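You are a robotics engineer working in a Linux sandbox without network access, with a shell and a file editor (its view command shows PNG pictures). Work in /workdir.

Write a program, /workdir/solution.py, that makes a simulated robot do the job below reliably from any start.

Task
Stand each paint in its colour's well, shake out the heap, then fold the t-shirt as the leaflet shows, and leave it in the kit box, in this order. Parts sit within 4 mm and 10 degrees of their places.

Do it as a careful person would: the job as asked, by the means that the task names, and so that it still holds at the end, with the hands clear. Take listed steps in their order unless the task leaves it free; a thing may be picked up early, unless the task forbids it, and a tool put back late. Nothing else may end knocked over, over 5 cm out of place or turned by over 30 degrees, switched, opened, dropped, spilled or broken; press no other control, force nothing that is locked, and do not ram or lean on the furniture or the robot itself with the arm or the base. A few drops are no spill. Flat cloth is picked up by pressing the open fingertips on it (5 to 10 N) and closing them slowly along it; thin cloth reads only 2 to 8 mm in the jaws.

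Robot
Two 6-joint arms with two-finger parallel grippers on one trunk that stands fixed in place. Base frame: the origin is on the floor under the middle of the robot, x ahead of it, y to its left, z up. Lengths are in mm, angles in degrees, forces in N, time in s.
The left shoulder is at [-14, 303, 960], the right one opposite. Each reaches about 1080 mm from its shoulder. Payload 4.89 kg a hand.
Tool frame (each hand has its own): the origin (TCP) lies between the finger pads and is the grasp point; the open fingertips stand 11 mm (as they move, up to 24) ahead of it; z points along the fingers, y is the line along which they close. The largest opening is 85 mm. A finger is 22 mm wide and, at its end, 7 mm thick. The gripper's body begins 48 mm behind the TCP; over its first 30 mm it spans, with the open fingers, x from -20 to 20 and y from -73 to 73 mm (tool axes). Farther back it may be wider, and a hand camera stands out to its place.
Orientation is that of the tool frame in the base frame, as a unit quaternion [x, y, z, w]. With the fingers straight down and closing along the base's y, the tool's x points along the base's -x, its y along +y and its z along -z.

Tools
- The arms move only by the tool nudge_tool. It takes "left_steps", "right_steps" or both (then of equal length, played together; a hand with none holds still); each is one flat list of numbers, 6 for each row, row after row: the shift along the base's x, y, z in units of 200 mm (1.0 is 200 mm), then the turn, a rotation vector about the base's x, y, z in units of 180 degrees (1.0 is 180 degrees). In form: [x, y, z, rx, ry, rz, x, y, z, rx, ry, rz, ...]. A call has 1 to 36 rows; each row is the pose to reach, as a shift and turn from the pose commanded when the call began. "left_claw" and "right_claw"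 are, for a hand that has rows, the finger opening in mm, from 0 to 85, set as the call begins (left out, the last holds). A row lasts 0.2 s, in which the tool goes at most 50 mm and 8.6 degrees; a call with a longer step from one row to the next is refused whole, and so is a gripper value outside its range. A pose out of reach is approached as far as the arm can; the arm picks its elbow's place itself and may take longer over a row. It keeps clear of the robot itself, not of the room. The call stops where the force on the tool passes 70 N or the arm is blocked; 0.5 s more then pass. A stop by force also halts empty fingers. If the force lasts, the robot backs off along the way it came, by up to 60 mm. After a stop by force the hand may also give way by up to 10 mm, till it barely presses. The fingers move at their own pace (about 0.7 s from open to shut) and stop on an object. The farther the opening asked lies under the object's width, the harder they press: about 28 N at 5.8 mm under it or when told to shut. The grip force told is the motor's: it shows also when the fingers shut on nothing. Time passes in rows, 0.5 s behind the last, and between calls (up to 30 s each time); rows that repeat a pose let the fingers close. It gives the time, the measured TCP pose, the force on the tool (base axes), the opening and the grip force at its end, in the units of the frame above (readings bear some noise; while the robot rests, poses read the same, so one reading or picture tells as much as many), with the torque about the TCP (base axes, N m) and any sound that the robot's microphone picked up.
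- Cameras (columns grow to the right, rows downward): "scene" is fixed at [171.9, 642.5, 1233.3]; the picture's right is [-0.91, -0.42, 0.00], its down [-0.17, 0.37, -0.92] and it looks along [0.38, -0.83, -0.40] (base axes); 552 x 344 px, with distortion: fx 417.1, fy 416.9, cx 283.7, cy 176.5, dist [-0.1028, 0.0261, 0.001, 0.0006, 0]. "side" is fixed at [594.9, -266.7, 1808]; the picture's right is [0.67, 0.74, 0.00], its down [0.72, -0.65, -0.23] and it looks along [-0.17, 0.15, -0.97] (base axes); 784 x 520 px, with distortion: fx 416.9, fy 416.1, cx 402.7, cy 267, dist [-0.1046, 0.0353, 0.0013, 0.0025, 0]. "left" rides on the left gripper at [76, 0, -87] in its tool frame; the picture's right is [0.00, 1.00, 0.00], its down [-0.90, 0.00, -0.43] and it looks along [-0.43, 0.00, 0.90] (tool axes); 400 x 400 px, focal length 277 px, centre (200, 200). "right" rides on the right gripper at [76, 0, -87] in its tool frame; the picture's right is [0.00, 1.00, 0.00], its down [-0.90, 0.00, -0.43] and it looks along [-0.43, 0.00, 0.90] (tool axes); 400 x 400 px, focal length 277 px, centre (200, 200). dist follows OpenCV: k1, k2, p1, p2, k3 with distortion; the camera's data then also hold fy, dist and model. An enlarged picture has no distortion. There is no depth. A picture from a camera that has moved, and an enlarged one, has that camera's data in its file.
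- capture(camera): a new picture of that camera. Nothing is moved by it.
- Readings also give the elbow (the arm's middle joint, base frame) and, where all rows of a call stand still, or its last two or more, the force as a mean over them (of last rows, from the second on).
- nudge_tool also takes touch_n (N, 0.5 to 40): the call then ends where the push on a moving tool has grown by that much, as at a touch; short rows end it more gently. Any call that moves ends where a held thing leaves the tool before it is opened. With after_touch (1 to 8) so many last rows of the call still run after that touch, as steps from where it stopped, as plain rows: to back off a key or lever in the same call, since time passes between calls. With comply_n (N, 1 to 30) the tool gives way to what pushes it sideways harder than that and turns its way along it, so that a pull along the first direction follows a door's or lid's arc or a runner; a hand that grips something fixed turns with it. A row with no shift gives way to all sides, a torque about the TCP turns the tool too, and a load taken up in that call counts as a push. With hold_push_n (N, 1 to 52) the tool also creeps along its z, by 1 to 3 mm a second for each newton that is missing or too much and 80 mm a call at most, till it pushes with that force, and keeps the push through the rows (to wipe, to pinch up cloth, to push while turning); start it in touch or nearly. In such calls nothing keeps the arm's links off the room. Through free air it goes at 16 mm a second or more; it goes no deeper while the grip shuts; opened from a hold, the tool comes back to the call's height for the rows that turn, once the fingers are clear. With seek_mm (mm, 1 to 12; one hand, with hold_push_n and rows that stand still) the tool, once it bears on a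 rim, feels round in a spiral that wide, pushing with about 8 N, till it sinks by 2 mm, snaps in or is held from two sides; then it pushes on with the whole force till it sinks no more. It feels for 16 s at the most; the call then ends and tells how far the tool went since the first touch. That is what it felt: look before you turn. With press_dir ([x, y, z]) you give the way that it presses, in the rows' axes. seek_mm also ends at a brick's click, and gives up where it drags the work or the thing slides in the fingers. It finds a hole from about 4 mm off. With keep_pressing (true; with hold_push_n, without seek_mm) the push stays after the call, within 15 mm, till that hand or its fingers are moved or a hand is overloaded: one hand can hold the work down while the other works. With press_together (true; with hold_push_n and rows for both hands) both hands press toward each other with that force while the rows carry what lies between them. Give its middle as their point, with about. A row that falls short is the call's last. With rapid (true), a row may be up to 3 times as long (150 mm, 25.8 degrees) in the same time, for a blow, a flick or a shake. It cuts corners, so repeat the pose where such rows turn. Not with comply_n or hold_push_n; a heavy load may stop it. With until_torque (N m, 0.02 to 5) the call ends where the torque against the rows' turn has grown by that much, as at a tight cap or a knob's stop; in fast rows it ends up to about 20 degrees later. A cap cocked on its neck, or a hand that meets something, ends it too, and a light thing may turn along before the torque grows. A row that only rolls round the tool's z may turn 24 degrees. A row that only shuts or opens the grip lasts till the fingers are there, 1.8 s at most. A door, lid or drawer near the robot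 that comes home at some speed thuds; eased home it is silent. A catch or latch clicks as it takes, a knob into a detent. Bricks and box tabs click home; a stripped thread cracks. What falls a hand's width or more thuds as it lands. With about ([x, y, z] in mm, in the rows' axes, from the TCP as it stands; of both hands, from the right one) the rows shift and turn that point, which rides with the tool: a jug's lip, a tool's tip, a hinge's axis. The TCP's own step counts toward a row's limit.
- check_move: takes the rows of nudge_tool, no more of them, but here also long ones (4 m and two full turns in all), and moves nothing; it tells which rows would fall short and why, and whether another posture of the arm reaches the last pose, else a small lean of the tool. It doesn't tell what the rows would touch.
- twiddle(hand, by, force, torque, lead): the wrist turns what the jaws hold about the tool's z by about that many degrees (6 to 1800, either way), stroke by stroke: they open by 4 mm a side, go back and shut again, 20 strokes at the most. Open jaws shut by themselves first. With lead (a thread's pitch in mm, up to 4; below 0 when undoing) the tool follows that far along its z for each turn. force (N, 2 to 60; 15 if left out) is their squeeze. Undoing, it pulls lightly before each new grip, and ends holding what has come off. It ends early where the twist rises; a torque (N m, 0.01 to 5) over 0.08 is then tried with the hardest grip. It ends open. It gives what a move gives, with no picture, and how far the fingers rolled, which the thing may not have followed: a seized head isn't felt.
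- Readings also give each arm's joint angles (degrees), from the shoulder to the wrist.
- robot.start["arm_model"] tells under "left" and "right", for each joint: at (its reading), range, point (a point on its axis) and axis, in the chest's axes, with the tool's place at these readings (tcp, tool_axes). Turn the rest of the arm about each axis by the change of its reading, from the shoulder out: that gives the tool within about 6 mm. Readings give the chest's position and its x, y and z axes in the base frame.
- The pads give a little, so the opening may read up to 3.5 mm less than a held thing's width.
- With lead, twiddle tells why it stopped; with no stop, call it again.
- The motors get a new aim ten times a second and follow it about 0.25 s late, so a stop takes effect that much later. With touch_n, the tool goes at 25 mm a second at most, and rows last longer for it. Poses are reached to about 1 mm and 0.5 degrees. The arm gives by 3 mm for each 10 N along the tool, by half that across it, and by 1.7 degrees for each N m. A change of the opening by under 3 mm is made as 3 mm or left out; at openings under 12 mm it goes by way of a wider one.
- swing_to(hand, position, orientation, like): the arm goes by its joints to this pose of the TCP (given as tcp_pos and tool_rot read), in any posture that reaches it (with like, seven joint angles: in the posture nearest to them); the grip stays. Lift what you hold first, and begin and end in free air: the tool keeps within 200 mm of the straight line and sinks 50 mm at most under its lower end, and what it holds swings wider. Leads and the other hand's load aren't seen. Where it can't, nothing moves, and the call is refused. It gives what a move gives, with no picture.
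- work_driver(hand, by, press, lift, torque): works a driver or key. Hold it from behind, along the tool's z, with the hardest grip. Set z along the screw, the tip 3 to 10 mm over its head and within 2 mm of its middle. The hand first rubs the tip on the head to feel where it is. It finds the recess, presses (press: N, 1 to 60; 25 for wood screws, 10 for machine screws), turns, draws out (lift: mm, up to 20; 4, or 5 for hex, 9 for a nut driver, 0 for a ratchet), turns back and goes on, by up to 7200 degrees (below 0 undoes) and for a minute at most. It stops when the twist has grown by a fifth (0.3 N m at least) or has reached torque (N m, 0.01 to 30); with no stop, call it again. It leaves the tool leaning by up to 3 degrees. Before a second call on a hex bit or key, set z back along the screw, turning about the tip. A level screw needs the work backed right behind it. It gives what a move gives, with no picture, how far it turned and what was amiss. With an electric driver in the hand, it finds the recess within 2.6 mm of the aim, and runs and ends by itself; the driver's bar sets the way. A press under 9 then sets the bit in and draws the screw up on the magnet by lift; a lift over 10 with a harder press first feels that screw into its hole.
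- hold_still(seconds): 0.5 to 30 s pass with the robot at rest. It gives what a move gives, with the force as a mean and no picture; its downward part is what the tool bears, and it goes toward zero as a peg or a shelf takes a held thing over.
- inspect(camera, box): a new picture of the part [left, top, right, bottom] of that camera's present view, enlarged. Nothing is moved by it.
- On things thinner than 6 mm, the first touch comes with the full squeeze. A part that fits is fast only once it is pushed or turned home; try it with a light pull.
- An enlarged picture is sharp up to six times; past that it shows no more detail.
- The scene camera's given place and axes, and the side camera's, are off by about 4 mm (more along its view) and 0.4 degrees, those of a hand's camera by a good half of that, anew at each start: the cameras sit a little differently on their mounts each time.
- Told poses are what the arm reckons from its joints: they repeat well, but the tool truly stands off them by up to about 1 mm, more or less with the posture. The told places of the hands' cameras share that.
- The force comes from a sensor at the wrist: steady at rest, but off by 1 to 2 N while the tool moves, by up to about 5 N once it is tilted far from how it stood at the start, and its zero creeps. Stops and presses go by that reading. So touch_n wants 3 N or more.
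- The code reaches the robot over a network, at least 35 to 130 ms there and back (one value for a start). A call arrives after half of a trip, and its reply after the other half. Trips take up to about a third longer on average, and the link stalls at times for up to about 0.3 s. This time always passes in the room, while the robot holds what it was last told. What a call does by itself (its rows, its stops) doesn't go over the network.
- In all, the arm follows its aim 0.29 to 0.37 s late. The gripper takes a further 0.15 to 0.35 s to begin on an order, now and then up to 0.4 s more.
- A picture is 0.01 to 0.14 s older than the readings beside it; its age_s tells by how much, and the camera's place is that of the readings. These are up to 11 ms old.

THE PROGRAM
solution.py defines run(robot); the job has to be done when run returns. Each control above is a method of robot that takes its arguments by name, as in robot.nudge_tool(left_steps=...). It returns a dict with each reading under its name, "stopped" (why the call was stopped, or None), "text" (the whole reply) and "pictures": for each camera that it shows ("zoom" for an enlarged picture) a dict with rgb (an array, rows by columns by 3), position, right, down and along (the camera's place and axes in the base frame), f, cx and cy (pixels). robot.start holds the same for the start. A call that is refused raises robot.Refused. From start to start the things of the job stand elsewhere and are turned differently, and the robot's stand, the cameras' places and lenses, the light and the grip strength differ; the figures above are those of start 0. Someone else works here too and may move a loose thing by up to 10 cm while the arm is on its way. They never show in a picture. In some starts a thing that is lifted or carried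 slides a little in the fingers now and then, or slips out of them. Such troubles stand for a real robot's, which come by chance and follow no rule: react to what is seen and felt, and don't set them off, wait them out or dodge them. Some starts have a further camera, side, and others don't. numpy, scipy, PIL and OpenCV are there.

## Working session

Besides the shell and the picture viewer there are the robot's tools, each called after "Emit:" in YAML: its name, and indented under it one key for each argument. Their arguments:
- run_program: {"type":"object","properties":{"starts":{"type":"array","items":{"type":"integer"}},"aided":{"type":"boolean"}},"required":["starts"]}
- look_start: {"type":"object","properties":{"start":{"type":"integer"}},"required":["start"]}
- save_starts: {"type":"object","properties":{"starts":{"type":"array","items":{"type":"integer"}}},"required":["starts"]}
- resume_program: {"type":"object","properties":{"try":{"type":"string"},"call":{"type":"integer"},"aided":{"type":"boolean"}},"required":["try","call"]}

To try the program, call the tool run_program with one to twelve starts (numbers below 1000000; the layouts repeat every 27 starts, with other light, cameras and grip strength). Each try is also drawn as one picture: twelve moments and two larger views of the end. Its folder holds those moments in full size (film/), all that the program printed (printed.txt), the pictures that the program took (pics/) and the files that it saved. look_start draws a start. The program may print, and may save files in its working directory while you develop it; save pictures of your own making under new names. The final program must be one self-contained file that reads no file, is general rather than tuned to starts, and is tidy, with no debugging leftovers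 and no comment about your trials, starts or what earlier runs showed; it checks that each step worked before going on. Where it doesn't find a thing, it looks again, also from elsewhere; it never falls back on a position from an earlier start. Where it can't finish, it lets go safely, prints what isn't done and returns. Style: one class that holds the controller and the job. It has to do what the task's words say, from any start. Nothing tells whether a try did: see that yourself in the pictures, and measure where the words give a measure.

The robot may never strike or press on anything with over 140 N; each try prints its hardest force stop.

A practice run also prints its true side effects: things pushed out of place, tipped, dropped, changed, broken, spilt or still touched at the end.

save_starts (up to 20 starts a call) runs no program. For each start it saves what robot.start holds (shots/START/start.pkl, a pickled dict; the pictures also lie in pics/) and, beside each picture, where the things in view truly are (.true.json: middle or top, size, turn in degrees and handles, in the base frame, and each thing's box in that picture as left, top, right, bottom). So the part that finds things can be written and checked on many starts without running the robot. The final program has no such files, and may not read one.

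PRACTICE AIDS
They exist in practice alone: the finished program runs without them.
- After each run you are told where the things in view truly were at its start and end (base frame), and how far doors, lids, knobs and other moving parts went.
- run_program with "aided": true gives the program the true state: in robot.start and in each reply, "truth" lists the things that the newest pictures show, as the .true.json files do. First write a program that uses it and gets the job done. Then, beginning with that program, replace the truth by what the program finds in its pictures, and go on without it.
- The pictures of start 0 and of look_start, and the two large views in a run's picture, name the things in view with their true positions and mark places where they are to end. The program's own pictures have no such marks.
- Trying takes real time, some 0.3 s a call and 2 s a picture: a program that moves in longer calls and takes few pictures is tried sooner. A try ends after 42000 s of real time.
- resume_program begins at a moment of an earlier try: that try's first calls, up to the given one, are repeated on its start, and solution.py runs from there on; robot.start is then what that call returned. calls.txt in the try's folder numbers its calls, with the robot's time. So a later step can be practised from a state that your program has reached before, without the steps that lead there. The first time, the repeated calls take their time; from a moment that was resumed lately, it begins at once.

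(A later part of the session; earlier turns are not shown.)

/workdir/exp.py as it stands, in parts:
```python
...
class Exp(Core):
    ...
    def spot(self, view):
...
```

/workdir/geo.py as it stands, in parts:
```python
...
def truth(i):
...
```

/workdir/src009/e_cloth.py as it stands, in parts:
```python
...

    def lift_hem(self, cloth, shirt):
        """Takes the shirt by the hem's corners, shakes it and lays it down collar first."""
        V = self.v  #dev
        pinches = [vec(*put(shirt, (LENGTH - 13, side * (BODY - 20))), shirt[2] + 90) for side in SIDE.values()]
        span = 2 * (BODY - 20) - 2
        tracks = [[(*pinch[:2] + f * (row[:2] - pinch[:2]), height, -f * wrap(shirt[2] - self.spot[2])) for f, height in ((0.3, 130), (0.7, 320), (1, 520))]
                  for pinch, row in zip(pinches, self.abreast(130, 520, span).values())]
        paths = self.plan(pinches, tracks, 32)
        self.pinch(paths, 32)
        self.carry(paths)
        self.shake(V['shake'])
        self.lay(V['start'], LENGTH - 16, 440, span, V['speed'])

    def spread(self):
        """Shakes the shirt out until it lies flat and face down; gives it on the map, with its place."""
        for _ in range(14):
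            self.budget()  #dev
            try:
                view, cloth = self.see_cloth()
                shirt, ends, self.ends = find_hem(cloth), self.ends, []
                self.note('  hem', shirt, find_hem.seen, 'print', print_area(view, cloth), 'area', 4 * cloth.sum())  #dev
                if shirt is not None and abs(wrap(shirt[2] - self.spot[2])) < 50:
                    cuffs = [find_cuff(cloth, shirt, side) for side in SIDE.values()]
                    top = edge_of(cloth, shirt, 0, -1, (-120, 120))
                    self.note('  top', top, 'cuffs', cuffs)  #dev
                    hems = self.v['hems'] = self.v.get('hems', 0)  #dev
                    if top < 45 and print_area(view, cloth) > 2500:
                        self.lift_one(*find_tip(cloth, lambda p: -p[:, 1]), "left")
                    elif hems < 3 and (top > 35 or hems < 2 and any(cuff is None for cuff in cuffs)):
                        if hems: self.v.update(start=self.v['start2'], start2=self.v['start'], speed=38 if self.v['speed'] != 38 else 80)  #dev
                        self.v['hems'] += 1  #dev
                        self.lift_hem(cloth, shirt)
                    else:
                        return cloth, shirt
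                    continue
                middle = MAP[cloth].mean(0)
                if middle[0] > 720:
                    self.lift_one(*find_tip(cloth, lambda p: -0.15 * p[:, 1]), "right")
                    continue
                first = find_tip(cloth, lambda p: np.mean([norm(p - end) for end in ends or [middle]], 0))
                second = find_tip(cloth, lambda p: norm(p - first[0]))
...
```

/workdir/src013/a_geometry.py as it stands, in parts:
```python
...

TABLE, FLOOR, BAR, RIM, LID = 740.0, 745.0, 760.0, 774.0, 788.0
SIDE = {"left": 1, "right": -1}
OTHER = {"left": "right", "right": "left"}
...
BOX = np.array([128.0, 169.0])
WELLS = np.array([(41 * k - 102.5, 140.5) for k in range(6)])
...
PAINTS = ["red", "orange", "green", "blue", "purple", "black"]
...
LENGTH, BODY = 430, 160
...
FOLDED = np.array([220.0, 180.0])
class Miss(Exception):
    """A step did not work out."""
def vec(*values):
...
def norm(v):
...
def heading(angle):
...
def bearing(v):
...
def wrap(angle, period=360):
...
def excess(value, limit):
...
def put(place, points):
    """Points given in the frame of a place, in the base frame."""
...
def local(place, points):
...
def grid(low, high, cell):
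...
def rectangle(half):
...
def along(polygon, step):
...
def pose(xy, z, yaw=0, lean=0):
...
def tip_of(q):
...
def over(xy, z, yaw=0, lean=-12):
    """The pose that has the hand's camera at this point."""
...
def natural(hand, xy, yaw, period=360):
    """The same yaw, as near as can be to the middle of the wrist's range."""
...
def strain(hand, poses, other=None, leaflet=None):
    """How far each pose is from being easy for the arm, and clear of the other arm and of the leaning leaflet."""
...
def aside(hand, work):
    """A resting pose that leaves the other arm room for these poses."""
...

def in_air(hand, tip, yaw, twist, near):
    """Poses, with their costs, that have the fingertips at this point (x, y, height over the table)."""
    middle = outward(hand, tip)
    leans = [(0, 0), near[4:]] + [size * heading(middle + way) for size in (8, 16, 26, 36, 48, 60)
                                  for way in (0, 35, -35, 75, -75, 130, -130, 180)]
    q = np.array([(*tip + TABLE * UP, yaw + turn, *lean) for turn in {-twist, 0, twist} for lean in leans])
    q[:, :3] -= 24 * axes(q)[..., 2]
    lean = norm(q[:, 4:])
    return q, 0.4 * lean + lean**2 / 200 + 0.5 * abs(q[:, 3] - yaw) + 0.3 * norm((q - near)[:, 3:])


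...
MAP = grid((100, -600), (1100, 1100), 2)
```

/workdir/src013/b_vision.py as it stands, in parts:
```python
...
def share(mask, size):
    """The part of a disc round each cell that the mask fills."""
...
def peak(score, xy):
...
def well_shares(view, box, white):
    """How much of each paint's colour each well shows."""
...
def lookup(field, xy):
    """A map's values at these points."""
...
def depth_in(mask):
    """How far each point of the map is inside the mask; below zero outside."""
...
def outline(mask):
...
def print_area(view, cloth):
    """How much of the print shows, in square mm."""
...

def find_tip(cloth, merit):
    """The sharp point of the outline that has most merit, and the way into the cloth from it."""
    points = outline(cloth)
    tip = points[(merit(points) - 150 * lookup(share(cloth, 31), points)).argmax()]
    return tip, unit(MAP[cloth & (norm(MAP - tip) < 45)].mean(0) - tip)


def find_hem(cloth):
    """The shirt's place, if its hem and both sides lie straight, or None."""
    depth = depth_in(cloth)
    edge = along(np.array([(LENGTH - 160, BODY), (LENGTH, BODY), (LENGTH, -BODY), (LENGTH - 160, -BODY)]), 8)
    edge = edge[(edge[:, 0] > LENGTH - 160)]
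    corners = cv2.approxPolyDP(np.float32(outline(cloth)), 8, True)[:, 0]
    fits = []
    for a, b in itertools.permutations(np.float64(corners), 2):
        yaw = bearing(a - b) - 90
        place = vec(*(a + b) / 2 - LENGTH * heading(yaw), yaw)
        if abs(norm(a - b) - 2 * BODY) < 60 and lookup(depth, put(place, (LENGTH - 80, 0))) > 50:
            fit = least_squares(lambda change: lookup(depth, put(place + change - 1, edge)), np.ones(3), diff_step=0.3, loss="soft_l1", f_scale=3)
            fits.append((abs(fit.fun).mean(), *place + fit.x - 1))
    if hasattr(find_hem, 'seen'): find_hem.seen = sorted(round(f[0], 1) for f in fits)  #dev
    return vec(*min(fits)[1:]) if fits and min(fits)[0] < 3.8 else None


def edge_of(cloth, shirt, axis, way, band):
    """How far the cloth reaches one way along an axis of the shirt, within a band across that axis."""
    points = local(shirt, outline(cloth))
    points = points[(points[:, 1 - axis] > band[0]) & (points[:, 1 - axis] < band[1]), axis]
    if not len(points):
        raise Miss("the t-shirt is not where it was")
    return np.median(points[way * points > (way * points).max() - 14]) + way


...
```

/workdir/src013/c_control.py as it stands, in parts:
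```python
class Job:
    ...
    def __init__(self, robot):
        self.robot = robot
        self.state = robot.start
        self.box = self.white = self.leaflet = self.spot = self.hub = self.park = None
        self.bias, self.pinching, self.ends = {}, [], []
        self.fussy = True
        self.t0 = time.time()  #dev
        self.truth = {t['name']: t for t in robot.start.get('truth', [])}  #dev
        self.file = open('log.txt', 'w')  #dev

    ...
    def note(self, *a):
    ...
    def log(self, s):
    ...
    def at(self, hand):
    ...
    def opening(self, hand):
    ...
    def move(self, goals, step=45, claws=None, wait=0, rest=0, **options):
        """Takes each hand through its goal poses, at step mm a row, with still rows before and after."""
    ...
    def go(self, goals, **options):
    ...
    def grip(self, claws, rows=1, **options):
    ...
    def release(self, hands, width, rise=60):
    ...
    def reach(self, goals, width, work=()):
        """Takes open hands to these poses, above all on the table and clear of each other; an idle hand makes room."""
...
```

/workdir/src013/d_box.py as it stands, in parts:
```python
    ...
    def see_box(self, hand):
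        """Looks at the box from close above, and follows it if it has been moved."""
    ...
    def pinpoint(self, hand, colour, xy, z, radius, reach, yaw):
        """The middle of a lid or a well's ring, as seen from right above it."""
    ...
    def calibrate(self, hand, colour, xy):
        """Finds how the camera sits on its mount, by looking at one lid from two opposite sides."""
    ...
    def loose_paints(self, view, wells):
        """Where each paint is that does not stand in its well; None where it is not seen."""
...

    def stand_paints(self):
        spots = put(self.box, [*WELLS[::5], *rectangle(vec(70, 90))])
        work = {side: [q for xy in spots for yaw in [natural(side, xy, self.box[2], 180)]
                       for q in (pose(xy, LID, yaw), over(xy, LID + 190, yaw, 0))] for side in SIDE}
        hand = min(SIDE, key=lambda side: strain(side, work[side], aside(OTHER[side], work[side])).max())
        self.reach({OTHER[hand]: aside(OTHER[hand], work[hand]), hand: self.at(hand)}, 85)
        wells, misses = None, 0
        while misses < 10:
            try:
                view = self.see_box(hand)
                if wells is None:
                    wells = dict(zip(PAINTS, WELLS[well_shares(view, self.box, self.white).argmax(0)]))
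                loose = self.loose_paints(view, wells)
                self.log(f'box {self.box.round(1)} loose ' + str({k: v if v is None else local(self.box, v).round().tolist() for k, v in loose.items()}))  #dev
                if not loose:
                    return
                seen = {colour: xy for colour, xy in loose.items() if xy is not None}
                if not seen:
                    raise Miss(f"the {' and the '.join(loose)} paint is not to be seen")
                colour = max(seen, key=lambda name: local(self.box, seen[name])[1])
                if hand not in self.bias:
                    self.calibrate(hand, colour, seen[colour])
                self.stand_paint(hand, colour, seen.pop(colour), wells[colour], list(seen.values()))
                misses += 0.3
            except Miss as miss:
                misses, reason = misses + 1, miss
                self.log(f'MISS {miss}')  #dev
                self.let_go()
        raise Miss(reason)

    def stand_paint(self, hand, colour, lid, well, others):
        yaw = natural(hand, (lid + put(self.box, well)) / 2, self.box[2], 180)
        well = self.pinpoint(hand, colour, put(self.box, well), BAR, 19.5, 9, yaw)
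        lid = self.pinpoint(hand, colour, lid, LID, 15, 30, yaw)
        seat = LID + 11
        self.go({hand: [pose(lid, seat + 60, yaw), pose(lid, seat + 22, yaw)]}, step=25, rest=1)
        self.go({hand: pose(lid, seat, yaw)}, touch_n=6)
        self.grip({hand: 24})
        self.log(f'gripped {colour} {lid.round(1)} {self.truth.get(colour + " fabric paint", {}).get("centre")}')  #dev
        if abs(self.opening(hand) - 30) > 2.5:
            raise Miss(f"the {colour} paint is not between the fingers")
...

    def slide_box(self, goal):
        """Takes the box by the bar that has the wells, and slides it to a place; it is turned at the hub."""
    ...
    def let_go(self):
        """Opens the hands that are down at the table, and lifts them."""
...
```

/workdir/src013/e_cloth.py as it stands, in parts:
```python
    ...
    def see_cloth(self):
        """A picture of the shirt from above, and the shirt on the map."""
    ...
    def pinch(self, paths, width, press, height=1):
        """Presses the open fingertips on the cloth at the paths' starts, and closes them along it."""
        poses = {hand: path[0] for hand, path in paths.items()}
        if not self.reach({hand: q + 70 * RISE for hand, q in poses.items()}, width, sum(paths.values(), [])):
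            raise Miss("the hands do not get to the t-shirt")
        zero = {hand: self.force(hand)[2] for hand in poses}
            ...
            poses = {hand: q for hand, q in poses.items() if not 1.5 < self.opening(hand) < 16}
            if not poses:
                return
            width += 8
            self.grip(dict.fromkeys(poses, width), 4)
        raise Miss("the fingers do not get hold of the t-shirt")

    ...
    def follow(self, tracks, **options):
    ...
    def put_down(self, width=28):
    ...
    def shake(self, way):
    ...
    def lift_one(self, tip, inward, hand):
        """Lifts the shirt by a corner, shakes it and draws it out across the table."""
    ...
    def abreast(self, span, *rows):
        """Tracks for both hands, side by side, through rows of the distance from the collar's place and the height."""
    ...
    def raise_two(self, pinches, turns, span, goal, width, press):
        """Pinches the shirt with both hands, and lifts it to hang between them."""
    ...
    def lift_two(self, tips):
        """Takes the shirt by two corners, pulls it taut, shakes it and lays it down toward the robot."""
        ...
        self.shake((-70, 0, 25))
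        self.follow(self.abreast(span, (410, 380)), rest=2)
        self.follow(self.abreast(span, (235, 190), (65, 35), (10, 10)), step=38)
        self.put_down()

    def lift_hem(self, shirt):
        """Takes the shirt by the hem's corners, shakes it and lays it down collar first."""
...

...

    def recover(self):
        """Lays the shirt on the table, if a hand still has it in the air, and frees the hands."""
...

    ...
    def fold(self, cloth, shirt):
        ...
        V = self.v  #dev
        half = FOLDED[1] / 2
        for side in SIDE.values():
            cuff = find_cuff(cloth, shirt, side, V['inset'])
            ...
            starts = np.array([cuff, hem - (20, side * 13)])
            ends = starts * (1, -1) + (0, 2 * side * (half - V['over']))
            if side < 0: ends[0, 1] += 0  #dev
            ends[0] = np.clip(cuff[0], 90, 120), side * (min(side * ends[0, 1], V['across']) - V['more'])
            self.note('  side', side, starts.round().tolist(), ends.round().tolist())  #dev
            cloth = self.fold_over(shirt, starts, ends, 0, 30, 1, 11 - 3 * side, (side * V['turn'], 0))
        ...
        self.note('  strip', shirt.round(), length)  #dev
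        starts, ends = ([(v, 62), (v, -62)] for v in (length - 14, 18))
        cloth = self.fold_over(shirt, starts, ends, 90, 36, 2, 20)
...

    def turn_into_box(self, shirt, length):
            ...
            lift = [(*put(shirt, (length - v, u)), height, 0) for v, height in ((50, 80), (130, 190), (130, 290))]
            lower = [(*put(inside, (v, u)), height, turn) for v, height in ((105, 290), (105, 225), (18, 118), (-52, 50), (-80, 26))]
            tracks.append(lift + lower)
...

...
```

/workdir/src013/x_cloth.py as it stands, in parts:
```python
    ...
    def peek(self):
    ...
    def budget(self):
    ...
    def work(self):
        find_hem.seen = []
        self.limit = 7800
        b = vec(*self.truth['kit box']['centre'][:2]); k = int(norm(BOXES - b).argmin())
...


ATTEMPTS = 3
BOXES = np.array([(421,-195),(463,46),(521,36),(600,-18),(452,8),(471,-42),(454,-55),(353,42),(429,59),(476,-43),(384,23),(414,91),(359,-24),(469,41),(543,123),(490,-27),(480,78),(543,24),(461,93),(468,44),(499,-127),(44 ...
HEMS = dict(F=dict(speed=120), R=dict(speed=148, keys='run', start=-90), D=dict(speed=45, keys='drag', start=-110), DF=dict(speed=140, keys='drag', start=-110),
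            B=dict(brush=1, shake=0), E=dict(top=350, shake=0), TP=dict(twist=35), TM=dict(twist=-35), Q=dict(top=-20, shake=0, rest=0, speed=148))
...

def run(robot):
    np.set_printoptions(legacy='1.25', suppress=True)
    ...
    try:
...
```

View /workdir/view/m.png

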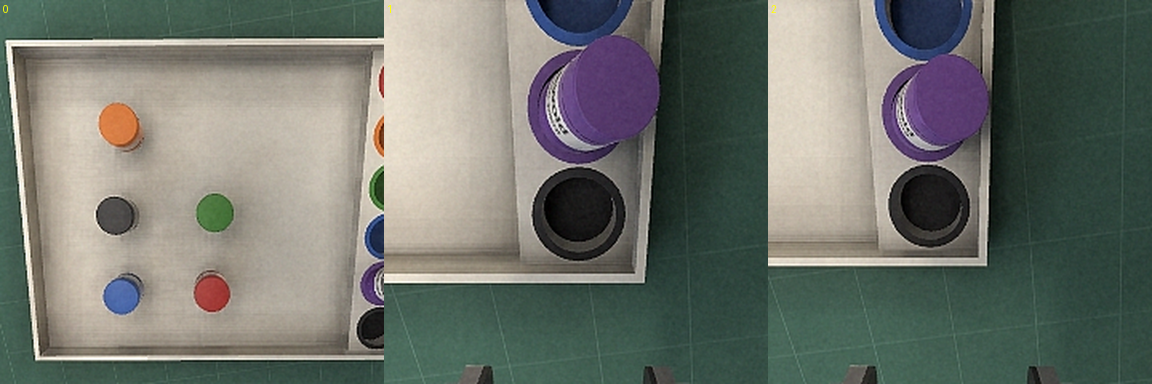

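```bash
cd /workdir && python - <<'EOF'
import re
def sub(path, old, new, n=1):
    s=open(path).read(); assert s.count(old)>=1,(path,old[:60]); open(path,'w').write(s.replace(old,new) if n==0 else s.replace(old,new,n))
# ---- paints
sub('src/a_geometry.py','''def in_air(''','''def overhead(hand, xy, z, yaw):
    """The yaw, this one if it is easy, at which the hand's camera can be right above this point."""
    q = np.array([over(xy, z, natural(hand, xy, yaw + turn), 0) for turn in (0, 90, -90, 180)])
    return q[(strain(hand, q, aside(OTHER[hand], q)) + (0, 10, 10, 10)).argmin(), 3]


def in_air(''')
s=open('src/d_box.py').read()
a=s.index('    def stand_paints(self):'); b=s.index('    def slide_box(self, goal):')
s=s[:a]+'''    def stand_paints(self):
        """Stands the paints in their wells, those nearest to the wells first, with the hand that has it easier."""
        spots = put(self.box, [*WELLS[::5], *rectangle(vec(70, 90))])
        work = {side: [q for xy in spots for yaw in [natural(side, xy, self.box[2], 180)]
                       for q in (pose(xy, LID, yaw), over(xy, LID + 190, overhead(side, xy, LID + 190, yaw), 0))]
                for side in SIDE}
        hands = sorted(SIDE, key=lambda side: strain(side, work[side], aside(OTHER[side], work[side])).max())
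        self.reach({hands[1]: aside(hands[1], work[hands[0]]), hands[0]: self.at(hands[0])}, 85)
        wells, misses = None, 0
        for _ in range(20):
            hand = hands[misses % 6 > 3]
            try:
                view = self.see_box(hand)
                wells = wells or dict(zip(PAINTS, WELLS[well_shares(view, self.box, self.white).argmax(0)]))
                loose = self.loose_paints(view, wells)
                self.log(f'box {self.box.round(1)} loose ' + str({k: v if v is None else local(self.box, v).round().tolist() for k, v in loose.items()}))  #dev
                if not loose:
                    return
                seen = {colour: xy for colour, xy in loose.items() if xy is not None}
                if not seen:
                    raise Miss(f"the {' and the '.join(loose)} paint is not to be seen")
                colour = sorted(seen, key=lambda name: -local(self.box, seen[name])[1])[misses // 2 % len(seen)]
                if hand not in self.bias:
                    self.calibrate(hand, colour, seen[colour])
                self.stand_paint(hand, colour, seen.pop(colour), wells[colour], list(seen.values()))
                misses = 0
            except Miss as miss:
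                misses += 1
                self.log(f'MISS {miss}')  #dev
                self.let_go()
        raise Miss("not all paints stand in their wells")

    def stand_paint(self, hand, colour, lid, well, others):
        """Takes a paint by its lid and stands it in its well; one that is askew is first stood on the box's floor."""
        well = put(self.box, well)
        yaw = natural(hand, (lid + well) / 2, self.box[2], 180)
        well = self.pinpoint(hand, colour, well, BAR, 19.5, 9, overhead(hand, well, BAR + 190, yaw))
        lid = self.pinpoint(hand, colour, lid, LID, 15, 30, overhead(hand, lid, LID + 190, yaw))
        raised = (abs(local(self.box, lid) - (0, 148)) < (BOX[0], 36)).all()
        self.go({hand: [pose(lid, SEAT + 70, yaw), pose(lid, SEAT + 22 + 15 * raised, yaw)]}, step=25, rest=1)
        self.go({hand: pose(lid, SEAT + 5 * raised, yaw)}, touch_n=6)
        self.grip({hand: 24})
        self.log(f'gripped {colour} {lid.round(1)} {self.truth.get(colour + " fabric paint", {}).get("centre")}')  #dev
        if not 27 < self.opening(hand) < 41:
            raise Miss(f"the {colour} paint is not between the fingers")
        if not raised and self.opening(hand) < 32.5:
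            before = well - 45 * heading(self.box[2] + 90)
            crowded = any(norm(np.linspace(lid, before, 30) - other).min() < 44 for other in others)
            z = SEAT + (52 if crowded or (abs(local(self.box, lid)) > BOX).any() else 26)
            if self.move({hand: [pose(xy, z, yaw) for xy in (lid, before, well)]}, step=25, rest=1):
                self.move({hand: pose(well, SEAT + 20, yaw)}, step=15, rest=1)
                self.move({hand: pose(well, SEAT - 0.5, yaw)}, touch_n=4)
                self.log(f'down {self.at(hand).round(1)}')  #dev
                if self.at(hand)[2] > SEAT + 10 and self.opening(hand) > 27:
                    self.grip({hand: 24}, 2, hold_push_n=7, seek_mm=4)
                    self.log(f'SEEK {self.at(hand).round(1)} {self.state["text"][:300]}')  #dev
        if self.opening(hand) < 27:
            raise Miss(f"the {colour} paint slipped out of the fingers")
        if norm(self.at(hand)[:2] - well) > 6 or self.at(hand)[2] > SEAT + 8 or raised:
            free = self.free_floor(others)
            self.move({hand: [pose(xy, SEAT + 60, yaw) for xy in (self.at(hand), free)] + [pose(free, SEAT + 8, yaw)]}, step=25)
            self.move({hand: pose(free, SEAT - 14, yaw)}, touch_n=4)
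            self.log('set on the floor')  #dev
        self.release([hand], 42)

    def free_floor(self, others):
        """The point of the box's floor that is farthest from the other loose paints, and near the wells."""
        spots = put(self.box, grid((-60, -70), (60, 50), 10))
        room = np.min([norm(spots - other) for other in others] + [np.full(spots.shape[:2], 80)], 0)
        return peak(room - 0.05 * norm(spots - put(self.box, (0, 50))), spots)[1]

'''+s[b:]
open('src/d_box.py','w').write(s)
sub('src/a_geometry.py','TABLE, FLOOR, BAR, RIM, LID = 740.0, 745.0, 760.0, 774.0, 788.0','TABLE, FLOOR, BAR, RIM, LID, SEAT = 740.0, 745.0, 760.0, 774.0, 788.0, 799.0')
# ---- vision
s=open('src/b_vision.py').read()
a=s.index('def find_hem(cloth):'); b=s.index('def edge_of(')
s=s[:a]+'''def find_hem(cloth, yaw):
    """How badly the far end of the cloth fits a hem with straight sides, and the shirt's place by that hem."""
    depth = depth_in(cloth)
    edge = along(np.array([(LENGTH - 160, BODY), (LENGTH, BODY), (LENGTH, -BODY), (LENGTH - 160, -BODY)]), 8)
    edge = edge[edge[:, 0] > LENGTH - 160]
    corners = cv2.approxPolyDP(np.float32(outline(cloth)), 8, True)[:, 0]
    fits = [(np.inf, 0, 0, yaw)]
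    for a, b in itertools.permutations(np.float64(corners), 2):
        turn = yaw + wrap(bearing(a - b) - 90 - yaw)
        place = vec(*(a + b) / 2 - LENGTH * heading(turn), turn)
        if abs(turn - yaw) < 45 and abs(norm(a - b) - 2 * BODY) < 70 and lookup(depth, put(place, (LENGTH - 80, 0))) > 50:
            fit = least_squares(lambda change: lookup(depth, put(place + change - 1, edge)), np.ones(3),
                                diff_step=0.3, loss="soft_l1", f_scale=3)
            if abs(turn + fit.x[2] - yaw) < 40:
                fits.append((abs(fit.fun).mean(), *place + fit.x - 1))
    misfit, *place = min(fits)
    return misfit, vec(*place)


def nearest(cloth, xy, inset):
    """The point nearest to xy that lies so far inside the cloth."""
    points = MAP[depth_in(cloth) > inset]
    return np.float64(points[norm(points - xy).argmin()])


'''+s[b:]
s=s.replace('''def find_tip(cloth, merit):
    """The sharp point of the outline that has most merit, and the way into the cloth from it."""
    points = outline(cloth)
    tip = points[(merit(points) - 150 * lookup(share(cloth, 31), points)).argmax()]
''','''def find_tip(cloth, merit, shunned):
    """The sharp point of the outline that has most merit, and the way into the cloth from it."""
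    points = outline(cloth)
    score = merit(points) - 150 * lookup(share(cloth, 31), points) - 2 * excess(195, points[:, 0])
    tip = points[(score - sum(300 * (norm(points - xy) < 60) for xy in shunned)).argmax()]
''')
open('src/b_vision.py','w').write(s)
sub('src/c_control.py','self.bias, self.pinching, self.ends = {}, [], []','self.bias, self.pinching, self.ends, self.shunned = {}, [], [], []')
# ---- cloth
E='src/e_cloth.py'
sub(E,'''        poses = {hand: path[0] for hand, path in paths.items()}
        if not self.reach''','''        poses = {hand: path[0] for hand, path in paths.items()}
        self.shunned += [tip_of(q)[:2] for q in poses.values()]
        if not self.reach''')
sub(E,'''            if not poses:
                return
''','''            if not poses:
                self.shunned = []
                return
''')
sub(E,'''        self.follow(self.abreast(span, (410, 380)), rest=2)
        self.follow(self.abreast(span, (235, 190), (65, 35), (10, 10)), step=38)
''','''        near = max(35, 225 - self.spot[0] + 4 * abs(self.spot[2]))
        self.follow(self.abreast(span, (near + 385, 380)), rest=2)
        self.follow(self.abreast(span, (near + 218, 190), (near + 53, 35), (near, 10)), step=38)
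''')
s=open(E).read()
a=s.index('    def lift_hem(self, shirt):'); b=s.index('    def recover(self):')
s=s[:a]+'''    def lift_hem(self, cloth, shirt):
        """Takes the shirt by the hem's corners, shakes it and lays it down collar first.

        The sleeves swing to the side that left the table last, and are tucked in if that side is laid down.
        So the shirt is first let down on its other side.
        """
        name = self.hems.pop(0) if self.hems else 'W1'; V = HEMS[name]; self.note('  HEMLAY', name)  #dev
        pinches = [vec(*nearest(cloth, put(shirt, (LENGTH - 13, side * (BODY - 20))), 11), shirt[2] + 90) for side in SIDE.values()]
        span = min(2 * (BODY - 21), norm((pinches[0] - pinches[1])[:2]) + 12)
        start = max(-55, 150 - self.spot[0] + abs(self.spot[2]) * 1.5)
        self.raise_two(pinches, [wrap(self.spot[2] - shirt[2])] * 2, span, (V.get('top', 250), 500), 32, 6.5)
        self.shake((-60, 0, 25))
        self.follow(self.abreast(span, (385, 470)), rest=2)
        low = V['low']
        self.follow(self.abreast(span, (185, 250), (low - 62, low)), step=V.get('first', 45), rest=V.get('stay', 0))
        self.log('let down'); self.peek()  #dev
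        self.follow(self.abreast(span, (V.get('mid', 170), 325), (V.get('peel', 260), 480), (start, 470)), rest=V.get('rest', 2))
        self.peek()  #dev
        self.follow(self.abreast(span, (start + 0.45 * (414 - start), 235), (359, 35), (414, 10)), step=V.get('speed', 38))
        self.put_down()

    def spread(self):
        """Shakes the shirt out until it lies flat and face down; gives it on the map, with its place."""
        lays = 0
        for _ in range(16):
            self.budget()  #dev
            try:
                view, cloth = self.see_cloth()
                misfit, shirt = find_hem(cloth, self.spot[2])
                ends, self.ends = self.ends, []
                self.note('  hem', shirt.round(), [round(misfit, 1)], 'print', print_area(view, cloth), 'area', 4 * cloth.sum())  #dev
                if misfit < 8 and 4 * cloth.sum() > 72000:
                    top = edge_of(cloth, shirt, 0, -1, (-120, 120))
                    sleeves = [side * edge_of(cloth, shirt, 1, side, (0, 240)) for side in SIDE.values()]
                    self.note('  top', round(top), 'sleeves', np.round(sleeves))  #dev
                    if print_area(view, cloth) > 3000 and top < 60:
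                        self.lift_one(*find_tip(cloth, lambda p: -p[:, 1], self.shunned), "left")
                    elif misfit > 3.8 or top > 25 or min(sleeves) < (228 if lays < 3 else 0):
                        lays += 1
                        self.lift_hem(cloth, shirt)
                    else:
                        if min(sleeves) < 215: raise TimeoutError  #dev
                        return cloth, shirt
                    continue
                middle = MAP[cloth].mean(0)
                if middle[0] > 720:
                    self.lift_one(*find_tip(cloth, lambda p: -0.15 * p[:, 1], self.shunned), "right")
                    continue
                first = find_tip(cloth, lambda p: np.mean([norm(p - end) for end in ends or [middle]], 0), self.shunned)
                second = find_tip(cloth, lambda p: norm(p - first[0]), self.shunned)
                if norm(first[0] - second[0]) > 330:
                    self.lift_two([first, second])
                else:
                    self.lift_one(*first, "left" if first[0][1] > self.spot[1] + 150 else "right")
            except Miss as miss:
                self.log(f'MISS {miss}')  #dev
                self.recover()
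        raise Miss("the t-shirt does not spread out")

'''+s[b:]
s=s.replace('''            ends = starts * (1, -1) + (0, 2 * side * (half - V['over']))
            if side < 0: ends[0, 1] += 0  #dev
            ends[0] = np.clip(cuff[0], 90, 120), side * (min(side * ends[0, 1], V['across']) - V['more'])
''','''            ends = starts * (1, -1) + (0, 2 * side * (half + V['first'] * (side > 0)))
            ends[0] = np.clip(cuff[0], 90, 120), side * (min(side * ends[0, 1], V['across']) - V['more'])
''').replace("half = FOLDED[1] / 2\n","half = V['half']\n")
s=s.replace("for v in (length - 14, 18))","for v in (length - 14, max(18, 464 - length)))")
s=s.replace("(18, 118), (-52, 50), (-80, 26))","(16, 118), (-58, 50), (-88, 26))")
open(E,'w').write(s)
X='src/x_cloth.py'; s=open(X).read()
a=s.index('HEMS = '); b=s.index('def run(robot):')
s=s[:a]+'''HEMS = dict(W1=dict(low=170), W2=dict(low=100), W1F=dict(low=170, speed=120), W2F=dict(low=100, speed=120), W0=dict(low=225), WS=dict(low=150, stay=3, rest=6),
            WP=dict(low=150, mid=230, peel=380), WV=dict(low=150, mid=110, peel=130), WQ=dict(low=150, first=100, speed=70))
BASE = dict(hems='W1', inset=13, across=-28, more=0, turn=0, half=87, first=8, arch=0.35, open=28, u=60, carry=45, lower=30, redo=0)
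VAR = {0: dict(hems='W1 W2F WP'), 2: dict(hems='W2 WV W1F', turn=40), 3: dict(hems='W1F WP W2', first=4), 6: dict(hems='W2F W0 WS', open=20),
       8: dict(hems='WP WQ W1', more=8), 13: dict(hems='WV W1 W2F', u=55), 14: dict(hems='WS W1F WV', carry=80, lower=70), 16: dict(hems='WQ W2 WP', turn=40, first=4),
       17: dict(hems='W0 WS W2F', arch=0.28), 18: dict(hems='W1 WP W1F', carry=80, lower=70, open=20), 21: dict(hems='W2 W1F WQ', arch=0.42), 23: dict(hems='W1F WV W2', more=8, u=55)}


'''+s[b:]
s=s.replace("        find_hem.seen = []\n","").replace("self.limit = 7800","self.limit = 6000").replace("ATTEMPTS = 3","ATTEMPTS = 1")
open(X,'w').write(s)
EOF
python build.py e_cloth x_cloth && time ./dry.sh "0 2 3 6 7 8" "13 14 16 17 18 21 23"
```

```text
0 349 25s [210. -30.   0.] [430.   0.] [430. 420.] stage 8 miss 0 slides 3 leaf 55 plans ['0', '0', '3', '1'] 0 
2 353 26s [270. 120.   0.] [520.  60.] [520. 570.] stage 8 miss 0 slides 3 leaf 35 plans ['0', '0', '3', '1'] 0 
3 328 20s [310. -20.   0.] [520.   0.] [520. 430.] stage 8 miss 0 slides 3 leaf 71 plans ['0', '0', '3', '1'] 0 
6 329 24s [250. -40.   0.] [470. -30.] [470. 410.] stage 8 miss 0 slides 3 leaf 15 plans ['0', '0', '67', '1'] 0 
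7 332 25s [250.  30. -15.] [400. -30.] [400. 480.] stage 8 miss 0 slides 3 leaf 37 plans ['12', '0', '3', '1'] 1 117 seen leaflet right 10 ball 9 [683.0, 65.0, 833.0, -15.0, -0.0, 0.0]
8 325 25s [290. 130. -15.] [520.  60.] [520. 580.] stage 8 miss 0 slides 3 leaf 26 plans ['0', '0', '3', '1'] 0 
13 323 24s [230.  20.   0.] [420.   0.] [420. 470.] stage 8 miss 0 slides 3 leaf 76 plans ['0', '0', '3', '2'] 0 
14 331 26s [280.  20.   0.] [480.   0.] [480. 470.] stage 8 miss 0 slides 3 leaf 32 plans ['0', '0', '3', '1'] 0 
16 348 20s [220.  80.   0.] [490.  30.] [490. 530.] stage 8 miss 0 slides 3 leaf 39 plans ['3', '0', '3', '1'] 0 
17 330 24s [270. -30.   0.] [470.   0.] [470. 420.] stage 8 miss 0 slides 3 leaf 16 plans ['0', '0', '3', '1'] 0 
18 333 24s [250. 100.   0.] [500.  60.] [500. 550.] stage 8 miss 0 slides 3 leaf 19 plans ['4', '0', '3', '1'] 0 
21 334 25s [270.  40.   0.] [480.   0.] [480. 490.] stage 8 miss 0 slides 3 leaf 79 plans ['0', '0', '3', '1'] 0 
23 327 23s [320.  60.   0.] [520.  10.] [520. 510.] stage 8 miss 0 slides 3 leaf 53 plans ['0', '0', '3', '2'] 0 
real	2m46.805s
user	5m4.500s
sys	0m3.880s
```

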